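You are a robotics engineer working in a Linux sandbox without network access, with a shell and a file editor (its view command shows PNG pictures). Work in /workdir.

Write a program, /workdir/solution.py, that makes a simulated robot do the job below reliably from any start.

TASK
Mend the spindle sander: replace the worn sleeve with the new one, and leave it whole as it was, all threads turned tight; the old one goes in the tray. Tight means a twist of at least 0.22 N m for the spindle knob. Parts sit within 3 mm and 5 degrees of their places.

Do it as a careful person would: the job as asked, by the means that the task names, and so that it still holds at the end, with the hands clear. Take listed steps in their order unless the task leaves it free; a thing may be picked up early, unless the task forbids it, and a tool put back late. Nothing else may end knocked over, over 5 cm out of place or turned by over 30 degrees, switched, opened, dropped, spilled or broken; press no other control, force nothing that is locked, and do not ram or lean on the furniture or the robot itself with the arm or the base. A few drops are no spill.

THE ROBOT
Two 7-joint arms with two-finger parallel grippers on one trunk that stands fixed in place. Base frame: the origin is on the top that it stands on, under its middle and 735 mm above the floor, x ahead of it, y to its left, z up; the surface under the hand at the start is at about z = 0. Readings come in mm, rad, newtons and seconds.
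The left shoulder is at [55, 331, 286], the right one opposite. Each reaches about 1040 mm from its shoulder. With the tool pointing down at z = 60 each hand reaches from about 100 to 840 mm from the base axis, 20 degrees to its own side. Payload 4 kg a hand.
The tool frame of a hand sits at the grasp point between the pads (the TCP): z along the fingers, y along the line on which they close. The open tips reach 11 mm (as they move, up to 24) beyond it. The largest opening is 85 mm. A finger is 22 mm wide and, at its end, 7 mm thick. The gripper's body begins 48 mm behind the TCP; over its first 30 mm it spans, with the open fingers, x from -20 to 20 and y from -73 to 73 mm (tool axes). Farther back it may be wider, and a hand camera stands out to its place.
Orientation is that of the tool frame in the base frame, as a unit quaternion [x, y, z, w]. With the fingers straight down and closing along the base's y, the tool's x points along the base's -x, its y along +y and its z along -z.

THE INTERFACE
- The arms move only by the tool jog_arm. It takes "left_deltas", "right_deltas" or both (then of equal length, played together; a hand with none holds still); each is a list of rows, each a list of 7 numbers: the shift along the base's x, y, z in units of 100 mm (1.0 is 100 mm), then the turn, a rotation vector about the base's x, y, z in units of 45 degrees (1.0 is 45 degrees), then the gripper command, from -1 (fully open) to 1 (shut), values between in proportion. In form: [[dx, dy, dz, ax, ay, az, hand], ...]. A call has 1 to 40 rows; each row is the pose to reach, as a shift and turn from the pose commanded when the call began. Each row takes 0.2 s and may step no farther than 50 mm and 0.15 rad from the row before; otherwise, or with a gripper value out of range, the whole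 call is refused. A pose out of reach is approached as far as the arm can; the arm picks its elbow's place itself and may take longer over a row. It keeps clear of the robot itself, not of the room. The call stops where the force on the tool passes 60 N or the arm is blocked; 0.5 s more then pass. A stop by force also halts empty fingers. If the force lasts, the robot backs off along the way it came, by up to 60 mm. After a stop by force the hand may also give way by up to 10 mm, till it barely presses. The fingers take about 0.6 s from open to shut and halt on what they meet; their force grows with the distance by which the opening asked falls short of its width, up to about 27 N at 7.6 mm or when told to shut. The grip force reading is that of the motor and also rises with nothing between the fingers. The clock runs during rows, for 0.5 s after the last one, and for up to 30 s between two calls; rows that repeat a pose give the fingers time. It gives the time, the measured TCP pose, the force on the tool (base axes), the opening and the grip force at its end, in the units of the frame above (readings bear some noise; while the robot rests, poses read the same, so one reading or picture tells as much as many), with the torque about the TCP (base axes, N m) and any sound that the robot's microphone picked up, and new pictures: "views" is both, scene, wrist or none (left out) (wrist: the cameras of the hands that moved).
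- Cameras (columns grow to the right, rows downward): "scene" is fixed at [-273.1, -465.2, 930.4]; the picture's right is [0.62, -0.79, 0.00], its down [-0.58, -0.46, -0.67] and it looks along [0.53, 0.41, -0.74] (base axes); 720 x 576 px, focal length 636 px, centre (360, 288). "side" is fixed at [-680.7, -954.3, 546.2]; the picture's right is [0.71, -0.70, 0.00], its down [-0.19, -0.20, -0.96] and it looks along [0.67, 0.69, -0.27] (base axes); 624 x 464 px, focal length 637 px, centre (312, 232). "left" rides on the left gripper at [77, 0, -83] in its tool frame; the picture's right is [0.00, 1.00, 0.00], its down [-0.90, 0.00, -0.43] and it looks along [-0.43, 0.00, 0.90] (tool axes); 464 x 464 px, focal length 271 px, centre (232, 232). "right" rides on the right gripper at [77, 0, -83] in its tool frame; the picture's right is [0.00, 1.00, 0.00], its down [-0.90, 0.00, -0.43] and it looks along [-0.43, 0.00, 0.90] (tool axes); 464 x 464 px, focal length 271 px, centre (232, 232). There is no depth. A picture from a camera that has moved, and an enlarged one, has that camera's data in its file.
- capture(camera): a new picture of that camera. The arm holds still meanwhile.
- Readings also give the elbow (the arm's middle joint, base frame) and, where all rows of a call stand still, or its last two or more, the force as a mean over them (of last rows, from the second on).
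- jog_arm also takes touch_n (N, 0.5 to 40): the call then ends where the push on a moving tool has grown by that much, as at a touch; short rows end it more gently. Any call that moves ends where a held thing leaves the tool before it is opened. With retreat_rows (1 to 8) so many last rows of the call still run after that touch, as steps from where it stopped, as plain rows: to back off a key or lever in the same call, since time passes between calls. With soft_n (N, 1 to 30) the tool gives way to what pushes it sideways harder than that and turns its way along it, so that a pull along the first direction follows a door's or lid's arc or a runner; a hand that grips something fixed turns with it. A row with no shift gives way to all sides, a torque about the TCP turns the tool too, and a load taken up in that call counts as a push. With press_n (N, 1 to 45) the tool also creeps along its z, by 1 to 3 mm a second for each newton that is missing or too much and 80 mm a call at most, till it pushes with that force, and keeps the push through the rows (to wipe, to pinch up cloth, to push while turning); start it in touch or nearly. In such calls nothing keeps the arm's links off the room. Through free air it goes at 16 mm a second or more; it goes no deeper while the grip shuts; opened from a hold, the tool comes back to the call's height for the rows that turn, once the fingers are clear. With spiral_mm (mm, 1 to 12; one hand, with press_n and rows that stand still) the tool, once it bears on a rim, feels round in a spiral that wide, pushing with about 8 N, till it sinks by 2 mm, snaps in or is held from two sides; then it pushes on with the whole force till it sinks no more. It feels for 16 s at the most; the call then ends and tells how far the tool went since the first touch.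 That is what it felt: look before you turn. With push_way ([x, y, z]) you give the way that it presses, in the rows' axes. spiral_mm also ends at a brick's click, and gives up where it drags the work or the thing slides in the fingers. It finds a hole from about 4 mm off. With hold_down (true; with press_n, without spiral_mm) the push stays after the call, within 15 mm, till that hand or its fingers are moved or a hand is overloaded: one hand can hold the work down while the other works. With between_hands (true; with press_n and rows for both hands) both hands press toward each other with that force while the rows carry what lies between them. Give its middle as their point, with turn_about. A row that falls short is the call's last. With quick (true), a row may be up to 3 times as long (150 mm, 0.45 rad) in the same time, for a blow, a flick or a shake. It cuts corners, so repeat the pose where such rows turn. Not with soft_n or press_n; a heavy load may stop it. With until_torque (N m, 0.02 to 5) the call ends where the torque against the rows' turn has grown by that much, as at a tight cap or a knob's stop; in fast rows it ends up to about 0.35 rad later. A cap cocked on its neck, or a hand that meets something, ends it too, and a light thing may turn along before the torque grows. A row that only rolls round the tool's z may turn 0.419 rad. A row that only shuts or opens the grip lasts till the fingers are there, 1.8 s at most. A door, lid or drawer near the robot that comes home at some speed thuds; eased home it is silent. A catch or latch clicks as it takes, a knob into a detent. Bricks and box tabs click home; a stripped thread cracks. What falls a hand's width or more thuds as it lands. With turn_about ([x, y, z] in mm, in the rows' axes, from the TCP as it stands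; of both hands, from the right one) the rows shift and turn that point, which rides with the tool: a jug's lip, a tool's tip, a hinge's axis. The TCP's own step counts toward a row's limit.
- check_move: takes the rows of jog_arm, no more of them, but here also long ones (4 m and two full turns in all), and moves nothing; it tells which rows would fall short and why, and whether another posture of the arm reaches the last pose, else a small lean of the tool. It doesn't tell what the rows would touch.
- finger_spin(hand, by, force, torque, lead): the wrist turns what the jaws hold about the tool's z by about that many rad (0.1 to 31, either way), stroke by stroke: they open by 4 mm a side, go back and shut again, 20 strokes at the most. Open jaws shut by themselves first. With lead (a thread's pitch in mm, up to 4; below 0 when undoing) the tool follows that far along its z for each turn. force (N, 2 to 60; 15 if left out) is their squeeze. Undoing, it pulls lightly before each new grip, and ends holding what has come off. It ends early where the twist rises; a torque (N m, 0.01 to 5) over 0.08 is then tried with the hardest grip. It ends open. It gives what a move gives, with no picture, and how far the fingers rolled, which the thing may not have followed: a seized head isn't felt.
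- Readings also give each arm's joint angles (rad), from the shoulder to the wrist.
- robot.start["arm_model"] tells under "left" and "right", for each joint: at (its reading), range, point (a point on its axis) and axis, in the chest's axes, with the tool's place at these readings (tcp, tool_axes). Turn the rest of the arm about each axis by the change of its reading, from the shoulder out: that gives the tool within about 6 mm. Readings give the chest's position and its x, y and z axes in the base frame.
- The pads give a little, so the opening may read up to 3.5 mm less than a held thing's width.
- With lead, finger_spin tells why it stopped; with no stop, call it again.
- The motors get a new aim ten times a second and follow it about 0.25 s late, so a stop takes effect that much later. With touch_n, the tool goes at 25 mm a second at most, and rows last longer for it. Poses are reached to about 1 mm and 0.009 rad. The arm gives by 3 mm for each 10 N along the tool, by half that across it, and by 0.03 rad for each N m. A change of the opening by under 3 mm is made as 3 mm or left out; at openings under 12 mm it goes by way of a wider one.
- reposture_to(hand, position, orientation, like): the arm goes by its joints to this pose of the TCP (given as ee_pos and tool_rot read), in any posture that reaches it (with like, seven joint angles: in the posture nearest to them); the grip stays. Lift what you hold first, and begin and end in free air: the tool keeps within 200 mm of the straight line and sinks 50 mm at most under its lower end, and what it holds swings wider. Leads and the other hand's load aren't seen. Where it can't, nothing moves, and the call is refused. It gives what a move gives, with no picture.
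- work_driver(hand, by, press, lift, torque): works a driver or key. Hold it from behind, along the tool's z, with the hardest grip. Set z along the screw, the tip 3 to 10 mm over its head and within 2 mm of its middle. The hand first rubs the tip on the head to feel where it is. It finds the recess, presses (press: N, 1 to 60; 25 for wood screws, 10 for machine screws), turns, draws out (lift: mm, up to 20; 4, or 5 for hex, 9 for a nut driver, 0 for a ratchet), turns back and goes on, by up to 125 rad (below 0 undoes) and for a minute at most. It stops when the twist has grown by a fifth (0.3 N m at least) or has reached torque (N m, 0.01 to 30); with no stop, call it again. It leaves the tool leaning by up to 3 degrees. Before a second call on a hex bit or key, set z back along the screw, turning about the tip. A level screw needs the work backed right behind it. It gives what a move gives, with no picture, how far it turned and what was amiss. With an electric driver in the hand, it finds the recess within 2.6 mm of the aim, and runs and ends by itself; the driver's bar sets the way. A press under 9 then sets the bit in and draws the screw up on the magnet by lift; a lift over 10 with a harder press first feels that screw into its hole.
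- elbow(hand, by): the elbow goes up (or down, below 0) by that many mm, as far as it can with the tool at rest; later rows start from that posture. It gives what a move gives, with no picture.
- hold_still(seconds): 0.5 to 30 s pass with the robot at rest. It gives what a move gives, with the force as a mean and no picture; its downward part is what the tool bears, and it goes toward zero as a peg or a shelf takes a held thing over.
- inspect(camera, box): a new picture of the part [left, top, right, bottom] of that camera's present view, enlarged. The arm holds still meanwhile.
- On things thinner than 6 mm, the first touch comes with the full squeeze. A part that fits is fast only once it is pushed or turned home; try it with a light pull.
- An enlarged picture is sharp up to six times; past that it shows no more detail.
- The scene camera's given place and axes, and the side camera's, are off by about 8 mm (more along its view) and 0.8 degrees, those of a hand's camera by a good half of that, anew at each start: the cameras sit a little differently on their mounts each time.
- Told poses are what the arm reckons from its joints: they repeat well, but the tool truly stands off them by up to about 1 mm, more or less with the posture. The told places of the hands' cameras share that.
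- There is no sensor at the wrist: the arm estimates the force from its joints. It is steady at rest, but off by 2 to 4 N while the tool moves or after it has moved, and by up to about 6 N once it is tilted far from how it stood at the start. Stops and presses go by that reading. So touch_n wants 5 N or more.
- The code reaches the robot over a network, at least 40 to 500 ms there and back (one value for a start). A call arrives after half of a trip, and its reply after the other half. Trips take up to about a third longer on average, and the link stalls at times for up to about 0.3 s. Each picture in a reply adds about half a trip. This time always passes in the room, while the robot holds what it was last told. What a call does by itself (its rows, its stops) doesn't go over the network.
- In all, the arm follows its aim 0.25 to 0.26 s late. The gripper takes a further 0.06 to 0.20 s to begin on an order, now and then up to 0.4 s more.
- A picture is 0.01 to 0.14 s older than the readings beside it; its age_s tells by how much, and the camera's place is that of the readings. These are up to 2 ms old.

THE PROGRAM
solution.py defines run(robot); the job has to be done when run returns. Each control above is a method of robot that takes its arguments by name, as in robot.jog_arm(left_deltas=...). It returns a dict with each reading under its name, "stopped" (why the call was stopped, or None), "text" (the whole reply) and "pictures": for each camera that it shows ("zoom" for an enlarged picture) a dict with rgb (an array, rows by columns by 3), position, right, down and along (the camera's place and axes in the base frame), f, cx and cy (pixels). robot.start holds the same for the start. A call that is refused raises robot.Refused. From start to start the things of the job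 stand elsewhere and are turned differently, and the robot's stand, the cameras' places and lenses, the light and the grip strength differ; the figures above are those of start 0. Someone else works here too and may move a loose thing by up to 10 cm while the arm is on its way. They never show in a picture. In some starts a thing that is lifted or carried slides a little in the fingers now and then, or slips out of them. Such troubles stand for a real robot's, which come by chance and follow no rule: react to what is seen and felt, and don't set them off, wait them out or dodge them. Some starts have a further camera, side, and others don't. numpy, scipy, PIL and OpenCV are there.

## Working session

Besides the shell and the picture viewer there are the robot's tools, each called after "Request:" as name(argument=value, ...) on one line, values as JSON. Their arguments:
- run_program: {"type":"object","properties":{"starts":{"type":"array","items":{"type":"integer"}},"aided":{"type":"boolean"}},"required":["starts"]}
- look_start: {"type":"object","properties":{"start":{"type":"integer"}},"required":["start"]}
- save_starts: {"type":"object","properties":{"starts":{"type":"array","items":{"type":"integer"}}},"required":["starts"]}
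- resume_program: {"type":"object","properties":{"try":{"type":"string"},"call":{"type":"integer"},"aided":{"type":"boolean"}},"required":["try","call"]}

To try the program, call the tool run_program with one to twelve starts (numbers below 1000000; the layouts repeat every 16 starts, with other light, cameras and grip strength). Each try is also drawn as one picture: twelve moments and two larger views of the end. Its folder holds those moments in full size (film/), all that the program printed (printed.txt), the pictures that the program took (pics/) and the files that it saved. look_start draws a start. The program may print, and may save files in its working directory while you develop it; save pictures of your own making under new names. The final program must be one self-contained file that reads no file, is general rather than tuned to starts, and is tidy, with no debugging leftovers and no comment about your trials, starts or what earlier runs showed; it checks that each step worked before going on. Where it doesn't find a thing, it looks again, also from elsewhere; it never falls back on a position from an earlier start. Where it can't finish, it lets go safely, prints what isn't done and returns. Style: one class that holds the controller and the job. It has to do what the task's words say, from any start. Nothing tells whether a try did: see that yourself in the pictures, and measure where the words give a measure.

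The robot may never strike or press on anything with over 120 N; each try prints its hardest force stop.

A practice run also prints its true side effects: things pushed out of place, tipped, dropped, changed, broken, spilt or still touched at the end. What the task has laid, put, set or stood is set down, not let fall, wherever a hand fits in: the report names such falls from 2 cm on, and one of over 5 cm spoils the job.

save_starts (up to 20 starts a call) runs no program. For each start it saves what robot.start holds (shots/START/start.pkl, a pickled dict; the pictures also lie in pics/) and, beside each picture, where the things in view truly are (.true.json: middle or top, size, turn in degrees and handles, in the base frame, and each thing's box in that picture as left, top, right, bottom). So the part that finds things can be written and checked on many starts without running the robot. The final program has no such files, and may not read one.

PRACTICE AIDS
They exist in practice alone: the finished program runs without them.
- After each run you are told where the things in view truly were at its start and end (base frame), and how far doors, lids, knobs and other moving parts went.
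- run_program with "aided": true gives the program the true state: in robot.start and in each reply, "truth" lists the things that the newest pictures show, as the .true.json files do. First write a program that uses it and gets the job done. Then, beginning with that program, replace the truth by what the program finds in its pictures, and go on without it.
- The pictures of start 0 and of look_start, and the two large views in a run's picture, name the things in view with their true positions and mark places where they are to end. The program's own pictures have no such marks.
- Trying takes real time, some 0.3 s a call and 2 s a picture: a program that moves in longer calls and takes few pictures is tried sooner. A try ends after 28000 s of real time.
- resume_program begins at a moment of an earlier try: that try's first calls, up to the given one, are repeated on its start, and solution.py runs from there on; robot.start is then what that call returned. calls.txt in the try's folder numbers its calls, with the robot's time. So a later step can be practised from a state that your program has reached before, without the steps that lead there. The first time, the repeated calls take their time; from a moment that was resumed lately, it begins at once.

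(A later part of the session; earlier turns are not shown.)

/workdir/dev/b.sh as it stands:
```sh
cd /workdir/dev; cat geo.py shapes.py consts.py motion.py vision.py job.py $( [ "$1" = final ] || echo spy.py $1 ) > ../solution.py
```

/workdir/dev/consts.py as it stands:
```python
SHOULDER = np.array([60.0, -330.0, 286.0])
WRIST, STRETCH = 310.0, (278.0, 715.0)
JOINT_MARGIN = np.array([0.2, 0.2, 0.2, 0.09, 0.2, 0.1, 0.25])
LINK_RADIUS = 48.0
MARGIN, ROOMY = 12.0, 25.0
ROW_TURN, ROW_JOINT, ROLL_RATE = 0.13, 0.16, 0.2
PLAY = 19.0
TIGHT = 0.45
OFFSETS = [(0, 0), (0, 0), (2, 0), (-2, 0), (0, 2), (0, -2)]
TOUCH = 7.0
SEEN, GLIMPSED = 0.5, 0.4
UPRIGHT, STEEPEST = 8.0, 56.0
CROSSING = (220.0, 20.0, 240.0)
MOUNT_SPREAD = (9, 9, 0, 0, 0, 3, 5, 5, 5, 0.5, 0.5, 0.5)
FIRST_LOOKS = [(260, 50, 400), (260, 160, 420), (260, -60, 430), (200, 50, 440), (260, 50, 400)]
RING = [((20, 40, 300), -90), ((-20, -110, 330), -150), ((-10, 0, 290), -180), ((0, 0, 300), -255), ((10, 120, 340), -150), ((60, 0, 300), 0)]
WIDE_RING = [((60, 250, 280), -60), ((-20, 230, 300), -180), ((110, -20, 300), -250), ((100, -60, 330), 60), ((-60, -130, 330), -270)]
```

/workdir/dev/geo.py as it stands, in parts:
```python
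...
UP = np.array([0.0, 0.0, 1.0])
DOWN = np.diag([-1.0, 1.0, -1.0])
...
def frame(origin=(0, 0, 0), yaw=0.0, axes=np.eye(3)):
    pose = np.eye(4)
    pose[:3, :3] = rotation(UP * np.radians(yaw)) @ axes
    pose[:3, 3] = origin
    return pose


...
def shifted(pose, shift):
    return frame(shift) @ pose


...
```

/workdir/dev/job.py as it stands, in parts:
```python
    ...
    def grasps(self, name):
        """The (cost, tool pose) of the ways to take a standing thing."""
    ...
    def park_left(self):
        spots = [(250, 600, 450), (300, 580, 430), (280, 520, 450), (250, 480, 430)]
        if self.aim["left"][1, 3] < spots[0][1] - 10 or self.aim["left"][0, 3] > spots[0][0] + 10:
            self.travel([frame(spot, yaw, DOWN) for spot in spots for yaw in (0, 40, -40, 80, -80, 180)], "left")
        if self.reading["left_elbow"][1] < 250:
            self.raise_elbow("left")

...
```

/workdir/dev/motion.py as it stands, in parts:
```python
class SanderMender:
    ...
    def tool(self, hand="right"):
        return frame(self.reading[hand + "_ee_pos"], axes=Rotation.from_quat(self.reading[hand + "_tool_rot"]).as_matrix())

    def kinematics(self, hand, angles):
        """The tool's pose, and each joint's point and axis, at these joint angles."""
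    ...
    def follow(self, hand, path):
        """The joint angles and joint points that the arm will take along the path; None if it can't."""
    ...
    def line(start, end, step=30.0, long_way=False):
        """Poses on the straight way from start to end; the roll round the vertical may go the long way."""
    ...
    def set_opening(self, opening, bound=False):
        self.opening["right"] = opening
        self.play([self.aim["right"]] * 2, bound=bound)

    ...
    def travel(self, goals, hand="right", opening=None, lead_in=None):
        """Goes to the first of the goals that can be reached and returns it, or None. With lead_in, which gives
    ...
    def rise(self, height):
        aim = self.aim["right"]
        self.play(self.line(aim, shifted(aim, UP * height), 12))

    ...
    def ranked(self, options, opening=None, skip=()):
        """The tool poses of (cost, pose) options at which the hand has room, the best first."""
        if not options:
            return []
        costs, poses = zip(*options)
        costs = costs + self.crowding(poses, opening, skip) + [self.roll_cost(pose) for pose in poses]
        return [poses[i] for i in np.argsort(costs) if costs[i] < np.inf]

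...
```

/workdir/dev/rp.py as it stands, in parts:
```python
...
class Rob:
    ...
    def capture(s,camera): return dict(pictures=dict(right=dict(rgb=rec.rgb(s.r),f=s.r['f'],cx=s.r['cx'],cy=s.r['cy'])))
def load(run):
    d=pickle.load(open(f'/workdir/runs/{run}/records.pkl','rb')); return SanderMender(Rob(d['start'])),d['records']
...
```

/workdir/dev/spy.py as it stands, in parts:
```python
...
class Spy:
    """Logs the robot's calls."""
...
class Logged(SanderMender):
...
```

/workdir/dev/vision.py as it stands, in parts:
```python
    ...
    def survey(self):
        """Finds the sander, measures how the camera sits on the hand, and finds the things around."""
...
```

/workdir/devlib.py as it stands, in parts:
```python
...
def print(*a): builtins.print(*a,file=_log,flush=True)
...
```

```bash
cd /workdir; cat > dev/x1.py <<'E'

def run(robot):
    m = Logged(Spy(robot)); m.records = []
    m.park_left()
    m.travel([frame((230, 20, 420), 0, DOWN), frame((230, 60, 420), 0, DOWN), frame((260, 160, 420), 0, DOWN)])
    def go(q, tag):
        T = m.kinematics('right', q)[0]; t0 = m.reading['time']; q0 = np.array(m.reading['right_joint angles'])
        try:
            m.reading = robot.reposture_to(hand='right', position=T[:3, 3].tolist(), orientation=Rotation.from_matrix(T[:3, :3]).as_quat().tolist(), like=list(map(float, q)))
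            print(tag, 'dt', round(m.reading['time'] - t0, 1), 'dq', np.abs(q - q0).max().round(2), 'miss', np.round(np.array(m.reading['right_joint angles']) - q, 2).tolist(), m.reading['stopped'], [l for l in m.reading['text'].split('\n') if not l.startswith(('left_', 'right_', 'time', 'chest', 'hardest', 'stops so'))])
        except robot.Refused as e: print(tag, 'REFUSED', e)
        robot.capture(camera='scene')
    print(m.reading['right_joint angles'], m.reading['right_ee_pos'])
    home = np.array([1.12, 0.1, 0.0, 1.33, 0, 1.71, 2.0]); print(m.kinematics('right', home)[0][:3, 3])
    go(home, 'home')
    go(home + (0, 0, 0.3, 0, 0, 0, 0), 'q3')
    go(home + (0.1, 0.1, -0.3, 0.1, 0.3, -0.3, -0.5), 'all')
    go(home + (0, 0, 0, 0, 0, 0, -4), 'q7')
    go(home, 'home')
E
sh dev/b.sh x1.py
```

```text
(no output)
```

Request:
run_program(starts=[43,44,2003])

```text
start 43: the program ran to its end; ended at 46 s after 12 calls; force stops 0; side effects: none; picture: runs/032_start43/film.png
truly, at the start (base frame, mm): new sleeve middle [122.0, -93.0, 37.0], turned -167.0 degrees; drum washer middle [186.0, 132.0, 116.0], turned -97.0 degrees; brass collar middle [186.0, 132.0, 127.0], turned -97.0 degrees; spindle guard middle [218.0, 129.0, 101.0], turned -97.0 degrees; spindle knob middle [186.0, 132.0, 147.0], turned -97.0 degrees; worn sleeve middle [186.0, 132.0, 73.0], turned -97.0 degrees; worn tray top [268.0, 359.0, 6.0], turned -97.0 degrees; leaflet middle [292.0, -222.0, 133.0], turned -97.0 degrees; tray middle [268.0, 359.0, 18.0], turned -97.0 degrees
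truly, at the end (base frame, mm): new sleeve middle [122.0, -93.0, 37.0], turned -167.0 degrees; drum washer middle [186.0, 132.0, 116.0], turned -97.0 degrees; brass collar middle [186.0, 132.0, 127.0], turned -97.0 degrees; spindle guard middle [218.0, 129.0, 101.0], turned -97.0 degrees; spindle knob middle [186.0, 132.0, 147.0], turned -97.0 degrees; worn sleeve middle [186.0, 132.0, 73.0], turned -97.0 degrees; worn tray top [268.0, 359.0, 6.0], turned -97.0 degrees; leaflet middle [292.0, -222.0, 133.0], turned -97.0 degrees
[0.955, 0.635, -0.656, 0.695, -2.749, -1.895, -1.381] [259.6, 160.0, 419.1]
[213.1 -10.8 439. ]
home dt 14.8 dq 3.6 miss [-0.02, -0.0, -0.02, 0.0, 0.0, -0.0, -0.0] None []
q3 dt 1.5 dq 0.32 miss [-0.03, -0.0, -0.03, 0.0, 0.0, -0.0, -0.0] None []
all dt 2.3 dq 0.57 miss [0.01, -0.0, 0.01, 0.0, -0.0, -0.0, 0.0] None []
q7 dt 10.9 dq 3.5 miss [0.03, -0.0, 0.04, 0.0, -0.0, -0.0, 0.0] None []
home dt 12.4 dq 4.0 miss [-0.07, -0.0, -0.08, 0.0, 0.01, -0.01, -0.01] None []

start 44: the program ran to its end; ended at 43 s after 13 calls; force stops 0; side effects: none; picture: runs/032_start44/film.png
truly, at the start (base frame, mm): new sleeve middle [125.0, -105.0, 37.0], turned -73.0 degrees; drum washer middle [186.0, 132.0, 116.0], turned -97.0 degrees; brass collar middle [186.0, 132.0, 127.0], turned -97.0 degrees; spindle guard middle [218.0, 129.0, 101.0], turned -97.0 degrees; spindle knob middle [186.0, 132.0, 147.0], turned -97.0 degrees; worn sleeve middle [186.0, 132.0, 73.0], turned -97.0 degrees; worn tray top [268.0, 359.0, 6.0], turned -97.0 degrees; leaflet middle [280.0, -219.0, 133.0], turned -93.0 degrees; tray middle [268.0, 359.0, 18.0], turned -97.0 degrees
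truly, at the end (base frame, mm): new sleeve middle [125.0, -105.0, 37.0], turned -73.0 degrees; drum washer middle [186.0, 132.0, 116.0], turned -97.0 degrees; brass collar middle [186.0, 132.0, 127.0], turned -97.0 degrees; spindle guard middle [218.0, 129.0, 101.0], turned -97.0 degrees; spindle knob middle [186.0, 132.0, 147.0], turned -97.0 degrees; worn sleeve middle [186.0, 132.0, 73.0], turned -97.0 degrees; worn tray top [268.0, 359.0, 6.0], turned -97.0 degrees; leaflet middle [280.0, -219.0, 133.0], turned -93.0 degrees
[-1.651, -0.213, -2.567, 1.281, -0.115, 1.679, 2.201] [229.6, 20.0, 420.2]
[212.6 -11.  439. ]
home dt 7.9 dq 2.77 miss [-0.08, -0.0, -0.08, 0.0, 0.01, -0.01, -0.01] None ['head pan, tilt: [0.504, 1.162]']
q3 dt 1.9 dq 0.38 miss [-0.01, -0.0, -0.01, 0.0, -0.0, -0.0, -0.0] None ['head pan, tilt: [0.504, 1.162]']
all dt 2.8 dq 0.59 miss [-0.01, -0.0, -0.02, 0.0, 0.01, -0.0, -0.01] None ['head pan, tilt: [0.504, 1.162]']
q7 dt 11.2 dq 3.49 miss [0.01, -0.0, 0.01, 0.0, 0.0, -0.0, 0.0] None ['head pan, tilt: [0.504, 1.162]']
home dt 12.9 dq 4.0 miss [0.0, -0.0, 0.01, 0.0, -0.0, -0.0, -0.0] None ['head pan, tilt: [0.504, 1.162]']

start 2003: the program ran to its end; ended at 44 s after 12 calls; force stops 0; side effects: none; picture: runs/032_start2003/film.png
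truly, at the start (base frame, mm): new sleeve middle [103.0, -82.0, 37.0], turned -6.0 degrees; drum washer middle [186.0, 132.0, 116.0], turned -96.0 degrees; brass collar middle [186.0, 132.0, 127.0], turned -96.0 degrees; spindle guard middle [218.0, 129.0, 101.0], turned -96.0 degrees; spindle knob middle [186.0, 132.0, 147.0], turned -96.0 degrees; worn sleeve middle [186.0, 132.0, 73.0], turned -96.0 degrees; worn tray top [268.0, 360.0, 6.0], turned -96.0 degrees; leaflet middle [293.0, -222.0, 133.0], turned -96.0 degrees; tray middle [268.0, 360.0, 18.0], turned -96.0 degrees
truly, at the end (base frame, mm): new sleeve middle [103.0, -82.0, 37.0], turned -6.0 degrees; drum washer middle [186.0, 132.0, 116.0], turned -96.0 degrees; brass collar middle [186.0, 132.0, 127.0], turned -96.0 degrees; spindle guard middle [218.0, 129.0, 101.0], turned -96.0 degrees; spindle knob middle [186.0, 132.0, 147.0], turned -96.0 degrees; worn sleeve middle [186.0, 132.0, 73.0], turned -96.0 degrees; worn tray top [268.0, 360.0, 6.0], turned -96.0 degrees; leaflet middle [293.0, -222.0, 133.0], turned -96.0 degrees
[1.496, 0.63, 0.859, 0.728, 2.648, -1.927, -0.927] [259.7, 160.1, 419.8]
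[213.1 -11.  439. ]
home dt 11.3 dq 3.64 miss [0.01, -0.0, 0.01, 0.0, 0.0, -0.0, 0.0] None []
q3 dt 1.8 dq 0.29 miss [-0.02, 0.0, -0.02, -0.0, 0.0, 0.0, 0.01] None []
all dt 2.6 dq 0.58 miss [-0.01, 0.0, -0.02, -0.0, 0.01, 0.0, -0.01] None []
q7 dt 11.1 dq 3.49 miss [0.01, -0.0, 0.01, 0.0, 0.0, -0.0, 0.0] None []
home dt 12.5 dq 4.0 miss [-0.01, -0.0, 0.0, 0.0, -0.0, -0.0, -0.0] None []
```

View /workdir/runs/032_start2003/film.png

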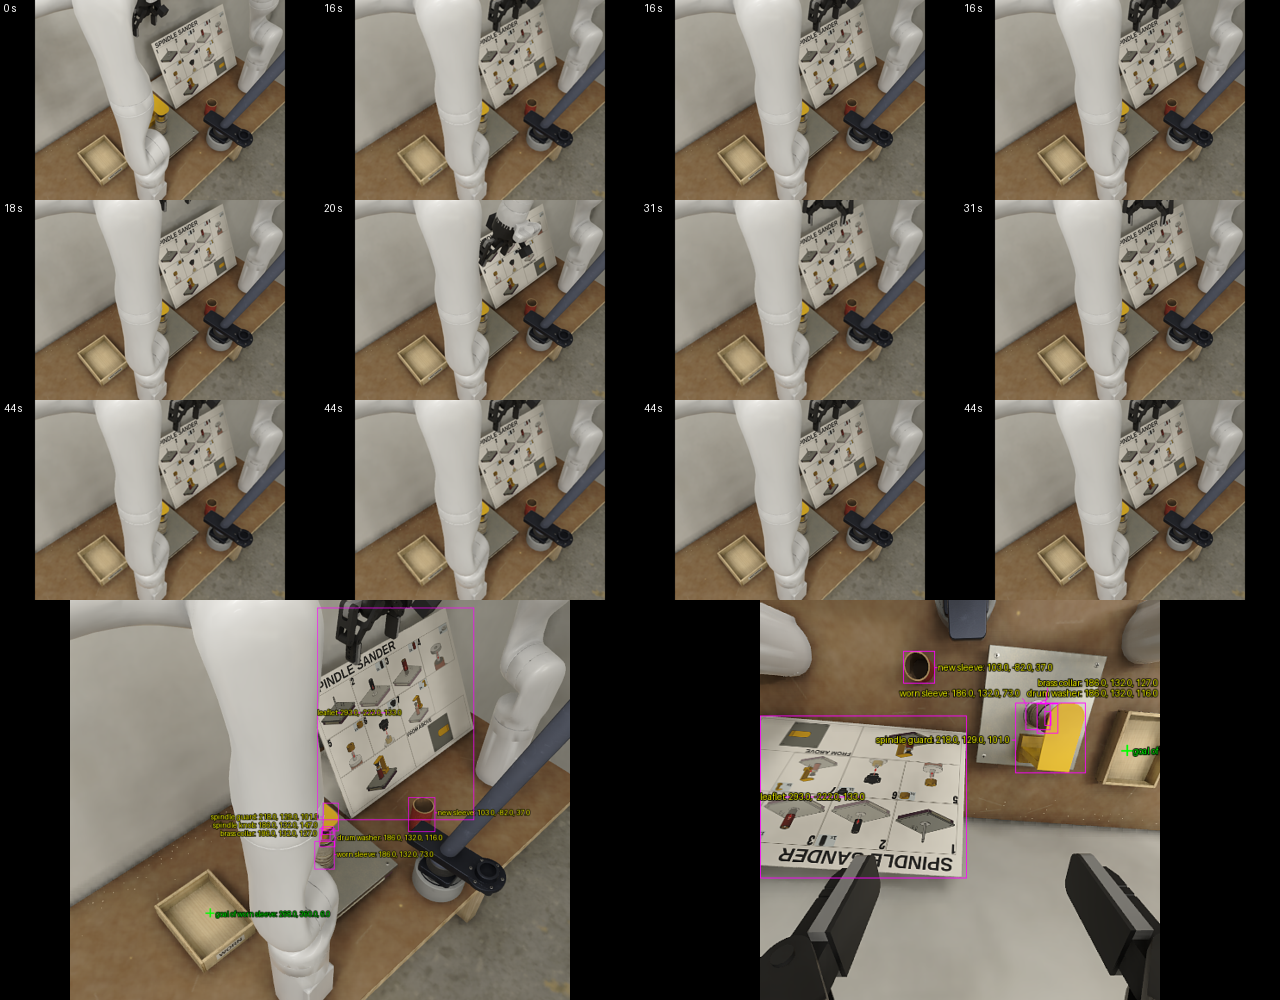

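```bash
cd /workdir; ls runs | tr '\n' ' '; grep -l "left the tool" runs/*/log.txt runs/*/printed.txt 2>/dev/null; for f in $(grep -l "left the tool" runs/*/log.txt runs/*/printed.txt 2>/dev/null); do echo == $f; grep -B3 -A3 "left the tool" $f | cut -c1-260 | head -24; done
```

```text
002_start0 003_start0 004_start0 005_start0 006_start0 007_start0 008_start0 008_start1 008_start10 008_start11 008_start2 008_start3 008_start4 008_start5 008_start6 008_start7 008_start8 008_start9 010_start0 011_start0 012_start0 013_start0 014_start0 015_start0 015_start2 015_start3 016_start0 017_start0 018_start20 018_start21 018_start22 018_start23 018_start24 018_start25 018_start26 018_start27 018_start28 018_start29 018_start30 018_start33 019_start25 020_start25 021_start21 022_start25 023_start21 024_start21 025_start25 027_start20 027_start21 027_start23 027_start28 027_start29 027_start33 028_start21 029_start40 029_start41 029_start42 029_start43 029_start44 029_start45 032_start2003 032_start43 032_start44 runs/018_start20/log.txt
runs/018_start22/log.txt
runs/018_start25/log.txt
runs/018_start30/log.txt
== runs/018_start20/log.txt
FIT new sleeve
INTERRUPTED in fit no clear way was found
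RECOVER new sleeve
  161 jog4 t=370.5 p=[50.6, -112.9, 174.8] y=94 l=14.8 F=[-1.5, 0.5, -0.2] Tz=0.0 w=30.4 el=[  32 -254  699] q7=-3.01 stopped in row 4 (right hand): the held thing left the tool; the commanded pose is now the measured one
  162 elb0 t=371.7 p=[50.6, -112.9, 174.7] y=94 l=15.0 F=[-1.4, 0.0, -0.4] Tz=-0.01 w=0.0 el=[  32 -253  699] q7=-3.01 right hand out of reach, approached as far as the arm can: row 1
FIT new sleeve
SLID new sleeve [-28.7   0.7 101.2] {'name': 'new sleeve', 'centre': [50.0, -112.0, 37.0], 'size': [43.0, 43.0, 74.0], 'yaw': 156.0, 'tilt': 0, 'foot_top_z': [0.0, 74.0]}
== runs/018_start22/log.txt
  178 jog2 t=386.5 p=[240.3, 201.9, 57.8] y=-97 l=0.2 F=[0.5, -0.1, 0.5] Tz=-0.02 w=26.0 el=[158 -29 563] q7=0.26
  179 jog3 t=388.0 p=[240.4, 201.3, 81.9] y=-97 l=0.3 F=[0.6, -0.2, -1.5] Tz=-0.16 w=26.0 el=[156 -38 574] q7=0.25
FIT collar
  181 jog11 t=390.6 p=[240.0, 201.4, 185.3] y=-97 l=0.2 F=[1.4, 0.4, -1.6] Tz=-0.03 w=0.0 el=[146 -75 609] q7=0.24 stopped in row 6 (right hand): the held thing left the tool; the commanded pose is now the measured one
INTERRUPTED in fit the collar left the fingers
RECOVER collar
  182 jog2 t=392.2 p=[240.0, 201.4, 185.2] y=-97 l=0.3 F=[1.5, 0.3, -1.5] Tz=-0.04 w=44.8 el=[146 -74 609] q7=0.24
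== runs/018_start25/log.txt
  120 jog2 t=255.4 p=[186.1, 133.0, 134.7] y=-97 l=0.4 F=[-0.4, 0.5, 0.7] Tz=0.06 w=46.1 el=[ 107 -101  636] q7=0.22
  121 jog4 t=257.1 p=[185.6, 132.6, 181.7] y=-97 l=0.4 F=[-1.9, -0.4, -1.0] Tz=-0.07 w=46.1 el=[ 103 -124  650] q7=0.21
SET_ASIDE washer
  123 jog17 t=261.9 p=[363.8, 232.1, 48.1] y=-52 l=0.2 F=[-0.9, -0.3, -0.5] Tz=0.21 w=0.0 el=[239 -17 503] q7=1.14 stopped in row 17 (right hand): the held thing left the tool; the commanded pose is now the measured one
INTERRUPTED in set_aside the washer left the fingers
RECOVER washer
  124 jog2 t=263.7 p=[363.7, 232.1, 47.9] y=-52 l=0.2 F=[-1.3, -0.4, -1.0] Tz=0.21 w=65.3 el=[239 -17 503] q7=1.14
== runs/018_start30/log.txt
  287 jog2 t=644.8 p=[345.1, -18.5, 118.4] y=-97 l=0.5 F=[-0.1, 0.2, -2.5] Tz=0.04 w=50.0 el=[ 207 -185  653] q7=0.61
  288 jog3 t=646.1 p=[345.2, -18.5, 143.5] y=-97 l=0.5 F=[0.9, -0.4, -4.1] Tz=0.01 w=50.0 el=[ 196 -197  661] q7=0.61
FIT guard
  290 jog17 t=648.2 p=[334.4, -13.8, 185.2] y=-87 l=0.3 F=[2.7, -0.9, -1.2] Tz=0.04 w=5.6 el=[ 179 -219  674] q7=0.74 stopped in row 5 (right hand): the held thing left the tool; the commanded pose is now the measured one
INTERRUPTED in fit the guard left the fingers
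RECOVER guard
  291 jog2 t=649.9 p=[334.3, -13.8, 185.1] y=-87 l=0.3 F=[2.8, -0.8, -1.7] Tz=0.1 w=69.3 el=[ 179 -218  674] q7=0.74
```

```bash
cd /workdir; for s in 20 22 25 30; do echo == $s; grep -n "left the tool" runs/018_start$s/log.txt | cut -c1-30; grep -A14 "left the tool" runs/018_start$s/log.txt | grep -o "{'name.*" | head -2; done; grep -h "SLID" runs/018*/log.txt | cut -c1-60 | head -30; ls runs/018_start22
```

```text
== 20
147:  161 jog4 t=370.5 p=[50.6
{'name': 'new sleeve', 'centre': [50.0, -112.0, 37.0], 'size': [43.0, 43.0, 74.0], 'yaw': 156.0, 'tilt': 0, 'foot_top_z': [0.0, 74.0]}
== 22
156:  181 jog11 t=390.6 p=[240
{'name': 'brass collar', 'centre': [173.0, 205.0, 39.0], 'size': [26.0, 26.0, 14.0], 'yaw': -91.0, 'tilt': 180, 'foot_top_z': [32.0, 46.0]}
{'name': 'brass collar', 'centre': [173.0, 205.0, 64.0], 'size': [26.0, 26.0, 14.0], 'yaw': -91.0, 'tilt': 180, 'foot_top_z': [57.0, 71.0]}
== 25
108:  123 jog17 t=261.9 p=[363
{'name': 'drum washer', 'centre': [364.0, 231.0, 4.0], 'size': [46.0, 46.0, 8.0], 'yaw': -43.0, 'tilt': 0, 'foot_top_z': [0.0, 8.0]}
== 30
268:  290 jog17 t=648.2 p=[334
{'name': 'spindle guard', 'centre': [334.0, 15.0, 69.0], 'size': [50.0, 116.0, 137.0], 'yaw': 177.0, 'tilt': 0, 'foot_top_z': [0.0, 137.0]}
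SLID new sleeve [-28.7   0.7 101.2] {'name': 'new sleeve', '
SLID collar [-0.4 -0.3  0.1] {'name': 'brass collar', 'centr
SLID collar [-0.3 -0.3 -0.8] {'name': 'brass collar', 'centr
SLID knob [4.7 0.8 0.5] {'name': 'spindle knob', 'centre': [
SLID new sleeve [ 0.4  0.1 -0.4] {'name': 'new sleeve', 'cen
SLID new sleeve [-0.3 -0.3  0.4] {'name': 'new sleeve', 'cen
SLID new sleeve [ 0.4  0.1 -0.7] {'name': 'new sleeve', 'cen
SLID new sleeve [-0.   0.2  0. ] {'name': 'new sleeve', 'cen
SLID new sleeve [-0.3  0.5  0.9] {'name': 'new sleeve', 'cen
SLID new sleeve [ 0.7  0.  -0.9] {'name': 'new sleeve', 'cen
SLID new sleeve [-0.8  0.1  0.2] {'name': 'new sleeve', 'cen
SLID new sleeve [-0.7 -0.3  0.1] {'name': 'new sleeve', 'cen
SLID new sleeve [-0.9  0.5 -0.7] {'name': 'new sleeve', 'cen
SLID new sleeve [0.9 0.6 0.9] {'name': 'new sleeve', 'centre
SLID new sleeve [ 1.  -0.2 -0.6] {'name': 'new sleeve', 'cen
calls.txt
film
film.png
log.txt
pics
printed.txt
records.pkl
solution.py
```

```bash
cd /workdir; cat > dev/x1.py <<'E'

def run(robot):
    m = Logged(Spy(robot)); m.records = []
    m.survey()
    def go(T, tag):
        t0 = m.reading['time']; q0 = np.array(m.reading['right_joint angles']); tr = m.follow('right', m.line(m.tool(), T)); q = tr[0][-1]
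        try:
            m.reading = robot.reposture_to(hand='right', position=T[:3, 3].tolist(), orientation=Rotation.from_matrix(T[:3, :3]).as_quat().tolist(), like=list(map(float, q)))
            m.aim['right'] = m.tool()
            print(tag, 'dt', round(m.reading['time'] - t0, 1), 'dq', np.abs(q - q0).max().round(2), 'miss', (m.tool() - T)[:3, 3].round(1), m.reading['right_wrist_force'], m.reading['stopped'], [l for l in m.reading['text'].split('\n') if not l.startswith(('left_', 'right_', 'time', 'chest', 'hardest', 'stops so'))])
        except robot.Refused as e: print(tag, 'REFUSED', e)
    S = m.place['sander']; spot = S @ frame((165, 110, 0), 0)
    T = lambda z: spot @ frame((0, 0, z), 180, DOWN)
    assert m.travel([T(100)]) is not None
    go(T(50), 'z50'); go(T(25), 'z25'); go(T(15), 'z15'); go(T(9.5), 'z9.5'); go(T(60), 'z60')
    m.rise(100)
    p = m.place['new sleeve'][:3, 3]; print(p)
    g = m.ranked(m.grasps('new sleeve'), 85, skip=['new sleeve'])[0]
    assert m.travel([shifted(g, UP * 80)]) is not None
    m.set_opening(0); g2 = shifted(g, UP * 22 + g[:3, 0] * 0)
    go(shifted(g, UP * 45), 'over sleeve'); go(shifted(g, UP * 20 + g[:3, 0] * 18), 'on sleeve rim'); go(shifted(g, UP * 80), 'up')
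E
sh dev/b.sh x1.py
```

```text
(no output)
```

Request:
run_program(starts=[40])

```text
start 40: the program crashed; ended at 27 s after 15 calls; force stops 0; side effects: none; picture: runs/033_start40/film.png
truly, at the start (base frame, mm): new sleeve middle [77.0, -128.0, 37.0], turned -54.0 degrees; drum washer middle [186.0, 32.0, 116.0], turned -97.0 degrees; brass collar middle [186.0, 32.0, 127.0], turned -97.0 degrees; spindle guard middle [218.0, 29.0, 101.0], turned -97.0 degrees; spindle knob middle [186.0, 32.0, 147.0], turned -97.0 degrees; worn sleeve middle [186.0, 32.0, 73.0], turned -97.0 degrees; worn tray top [268.0, 259.0, 6.0], turned -97.0 degrees; leaflet middle [280.0, -323.0, 133.0], turned -96.0 degrees; tray middle [268.0, 259.0, 18.0], turned -97.0 degrees
truly, at the end (base frame, mm): new sleeve middle [77.0, -128.0, 37.0], turned -54.0 degrees; drum washer middle [186.0, 32.0, 116.0], turned -97.0 degrees; brass collar middle [186.0, 32.0, 127.0], turned -97.0 degrees; spindle guard middle [218.0, 29.0, 101.0], turned -97.0 degrees; spindle knob middle [186.0, 32.0, 147.0], turned -97.0 degrees; worn sleeve middle [186.0, 32.0, 73.0], turned -97.0 degrees; worn tray top [268.0, 259.0, 6.0], turned -97.0 degrees; tray middle [268.0, 259.0, 18.0], turned -97.0 degrees; leaflet middle [280.0, -323.0, 133.0], turned -96.0 degrees
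Traceback (most recent call last):
  File "solution.py", line 1347, in run
    assert m.travel([T(100)]) is not None
           ^^^^^^^^^^^^^^^^^^^^^^^^^^^^^^
AssertionError
```

```bash
cd /workdir; sed -i 's/frame((0, 0, z), 180, DOWN)/frame((0, 0, z), 0, DOWN)/' dev/x1.py; sh dev/b.sh x1.py
```

```text
(no output)
```

Request:
run_program(starts=[40])

```text
start 40: the program ran to its end; ended at 55 s after 27 calls; force stops 0; side effects: none; picture: runs/034_start40/film.png
truly, at the start (base frame, mm): new sleeve middle [77.0, -128.0, 37.0], turned -54.0 degrees; drum washer middle [186.0, 32.0, 116.0], turned -97.0 degrees; brass collar middle [186.0, 32.0, 127.0], turned -97.0 degrees; spindle guard middle [218.0, 29.0, 101.0], turned -97.0 degrees; spindle knob middle [186.0, 32.0, 147.0], turned -97.0 degrees; worn sleeve middle [186.0, 32.0, 73.0], turned -97.0 degrees; worn tray top [268.0, 259.0, 6.0], turned -97.0 degrees; leaflet middle [280.0, -323.0, 133.0], turned -96.0 degrees; tray middle [268.0, 259.0, 18.0], turned -97.0 degrees
truly, at the end (base frame, mm): new sleeve middle [77.0, -128.0, 37.0], turned -54.0 degrees; drum washer middle [186.0, 32.0, 116.0], turned -97.0 degrees; brass collar middle [186.0, 32.0, 127.0], turned -97.0 degrees; spindle guard middle [218.0, 29.0, 101.0], turned -97.0 degrees; spindle knob middle [186.0, 32.0, 147.0], turned -97.0 degrees; worn sleeve middle [186.0, 32.0, 73.0], turned -97.0 degrees; worn tray top [268.0, 259.0, 6.0], turned -97.0 degrees; leaflet middle [280.0, -323.0, 133.0], turned -96.0 degrees
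z50 dt 1.1 dq 0.12 miss [-0.3 -0.4 -0.3] [1.2, -0.4, 0.1] None []
z25 dt 1.0 dq 0.05 miss [0.4 0.3 0.4] [-0.8, -0.4, -1.6] None []
z15 dt 0.8 dq 0.02 miss [-0.4 -0.2  0.1] [-0.8, 0.6, -1.5] None []
z9.5 dt 0.8 dq 0.01 miss [-0.1  0.2  1.1] [-1.6, 0.3, 0.7] None []
z60 dt 1.1 dq 0.1 miss [-0.2 -0.5  0.1] [-0.1, 0.0, -1.0] None []
[  76.8 -128.     0. ]
over sleeve dt 1.2 dq 0.14 miss [-0.4  0.3  0.1] [-0.4, 0.9, 0.9] None []
on sleeve rim dt 1.1 dq 0.11 miss [ 0.2 -0.2  0.1] [0.1, -1.5, 1.1] None []
up dt 1.4 dq 0.24 miss [-0.4 -0.5  0.2] [0.1, 1.3, -0.9] None []
```

```bash
cd /workdir; tail -8 runs/034_start40/log.txt | cut -c1-200; ls runs/034_start40/film; python - <<'E'
from PIL import Image
import glob
fs=sorted(glob.glob('/workdir/runs/034_start40/film/*.png'))
print(fs)
E
```

```text
  14 jog22 t=26 p=[246.1  25.2 300. ] y=-7 l=0 F=[-1  0  0] w=85.1 el=[ 141 -260  693] q7=1.8
 sander [186.4  32.3] -6.6 [ 78.4  -2.1 -93.7]
 find tray #6 0.70 [267.7 259.7  17.5] 0 
 find new sleeve #6 0.63 [  76.8 -128.    37.1] 0 
  16 jog8 t=37 p=[363.2 123.1 100.7] y=-7 l=0 F=[ 0 -1 -2] w=85.1 el=[ 266 -118  585] q7=1.9
  17 jog9 t=44 p=[363.  122.5 160.5] y=-7 l=0 F=[ 0  0 -1] w=85.1 el=[ 257 -142  606] q7=1.9
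  18 jog23 t=49 p=[  76.2 -128.4  148.9] y=-120 l=15 F=[-1  0  0] w=85.1 el=[  95 -250  697] q7=-0.3
  19 jog2 t=51 p=[  76.2 -128.5  148.9] y=-120 l=15 F=[-1  0  0] w=0.0 el=[  95 -250  697] q7=-0.3
00_0s.png
01_8s.png
02_8s.png
03_16s.png
04_26s.png
05_37s.png
06_37s.png
07_44s.png
08_49s.png
09_55s.png
10_55s.png
11_55s.png
['/workdir/runs/034_start40/film/00_0s.png', '/workdir/runs/034_start40/film/01_8s.png', '/workdir/runs/034_start40/film/02_8s.png', '/workdir/runs/034_start40/film/03_16s.png', '/workdir/runs/034_start40/film/04_26s.png', '/workdir/runs/034_start40/film/05_37s.png', '/workdir/runs/034_start40/film/06_37s.png', '/workdir/runs/034_start40/film/07_44s.png', '/workdir/runs/034_start40/film/08_49s.png', '/workdir/runs/034_start40/film/09_55s.png', '/workdir/runs/034_start40/film/10_55s.png', '/workdir/runs/034_start40/film/11_55s.png']
```

```bash
cd /workdir; python - <<'E'
import pickle,glob,numpy as np
for f in sorted(glob.glob('runs/027*/records.pkl')):
    d=pickle.load(open(f,'rb')); last={}
    for i,r in enumerate(d['records']):
        for n,t in r['truth'].items():
            c=np.array(t['centre'])
            if n in last and r['held']!=n and last[n][2]!=n and np.linalg.norm(c-last[n][1])>15 and c[2]==last[n][1][2]:
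                j=last[n][0]
                print(f.split('/')[1],n,last[n][1],'->',c,'last seen',d['records'][j]['n'],d['records'][j]['tag'],d['records'][j]['tool'][:3,3].round(),'| now',r['n'],r['tag'],r['tool'][:3,3].round())
            last[n]=(i,c,r['held'])
E
grep -n -B12 -A14 "MOVED" runs/029_start40/log.txt | cut -c1-150
```

```text
027_start20 new sleeve [  51. -113.   37.] -> [ -18. -106.   37.] last seen 145 confirm worn sleeve [268. 264. 130.] | now 147 confirm new sleeve [  51. -114.  124.]
027_start23 knob [133. 149.  45.] -> [123.  86.  45.] last seen 334 confirm collar [186.  82. 194.] | now 337 confirm knob [133. 148. 108.]
027_start28 washer [329.  56.   4.] -> [384.  37.   4.] last seen 188 confirm new sleeve [187. 132. 194.] | now 190 confirm washer [329.  56.  58.]
175- gauge worn sleeve #34 0.64 
176-  142 jog17 t=289 p=[267.7 260.1 124. ] y=-96 l=15 F=[ 0 -2  0] w=40.3 el=[174 -69 596] q7=0.3
177- confirm tray #35 0.77 off=0.3 
178- gauge worn sleeve #36 0.68 
179-  145 jog2 t=290 p=[267.7 260.3 124. ] y=-97 l=15 F=[ 0 -2  0] w=40.3 el=[175 -68 594] q7=0.3
180-  146 jog20 t=295 p=[268.  259.4  74.3] y=-97 l=15 F=[ 0 -1  0] w=40.3 el=[183 -50 575] q7=0.3 stopped in row 20 (right hand): TOUCH
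181- short worn sleeve -0.4
182-  147 jog2 t=296 p=[267.9 259.4  74.3] y=-97 l=15 F=[ 0 -1 -1] w=60.4 el=[183 -50 575] q7=0.3
183-  148 jog5 t=298 p=[268.  259.4 130.8] y=-97 l=15 F=[-1 -1 -3] w=60.4 el=[174 -72 599] q7=0.3
184- confirm worn sleeve #37 0.68 off=0.9 
185-TAKE new sleeve
186-  150 jog19 t=303 p=[  76.6 -128.8  123.3] y=-120 l=15 F=[-1  0  1] w=60.4 el=[  95 -222  691] q7=-0.2
187: MOVED new sleeve #38 0.15 off=inf 
188- find new sleeve #39 0.74 [  18.7 -181.9   37.1] 0 
189-  153 jog6 t=306 p=[  18.8 -196.9  279.1] y=-90 l=0 F=[ 0 -1 -1] w=60.4 el=[  52 -499  671] q7=-0.1
190- find new sleeve #40 0.55 [  18.8 -181.5   37.1] 0 
191-  155 jog10 t=309 p=[   5.6 -188.8  279. ] y=-150 l=0 F=[-1  0 -2] w=60.4 el=[  -9 -493  668] q7=-1.0
192- find new sleeve #41 0.56 [  19.  -181.9   37.1] 0 
193- EXAMINE new sleeve True 0.55 [  19.  -181.9   37.1] 0 False 
194-  157 elb0 t=312 p=[   5.7 -188.9  278.9] y=-150 l=0 F=[-1  0 -1] w=60.4 el=[  30 -490  674] q7=-1.1
195-  158 jog17 t=317 p=[  19.1 -181.6  124. ] y=-35 l=28 F=[ 0 -1  0] w=60.4 el=[  45 -158  670] q7=-0.1
196- goal [2] of 12
197- confirm new sleeve #42 0.75 off=0.8 
198-  160 jog2 t=318 p=[  18.4 -181.   124.9] y=-35 l=28 F=[ 0 -1  0] w=60.4 el=[  45 -158  670] q7=-0.1
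199-  161 jog12 t=321 p=[  18.  -181.5   68.7] y=-35 l=28 F=[-1 -1 -1] w=60.4 el=[ 15 -99 635] q7=-0.3
200- confirm new sleeve #43 0.67 off=0.4 
201-  163 jog2 t=323 p=[  18.  -181.5   68.9] y=-35 l=28 F=[ 0 -1  0] w=41.0 el=[  15 -100  635] q7=-0.3
```

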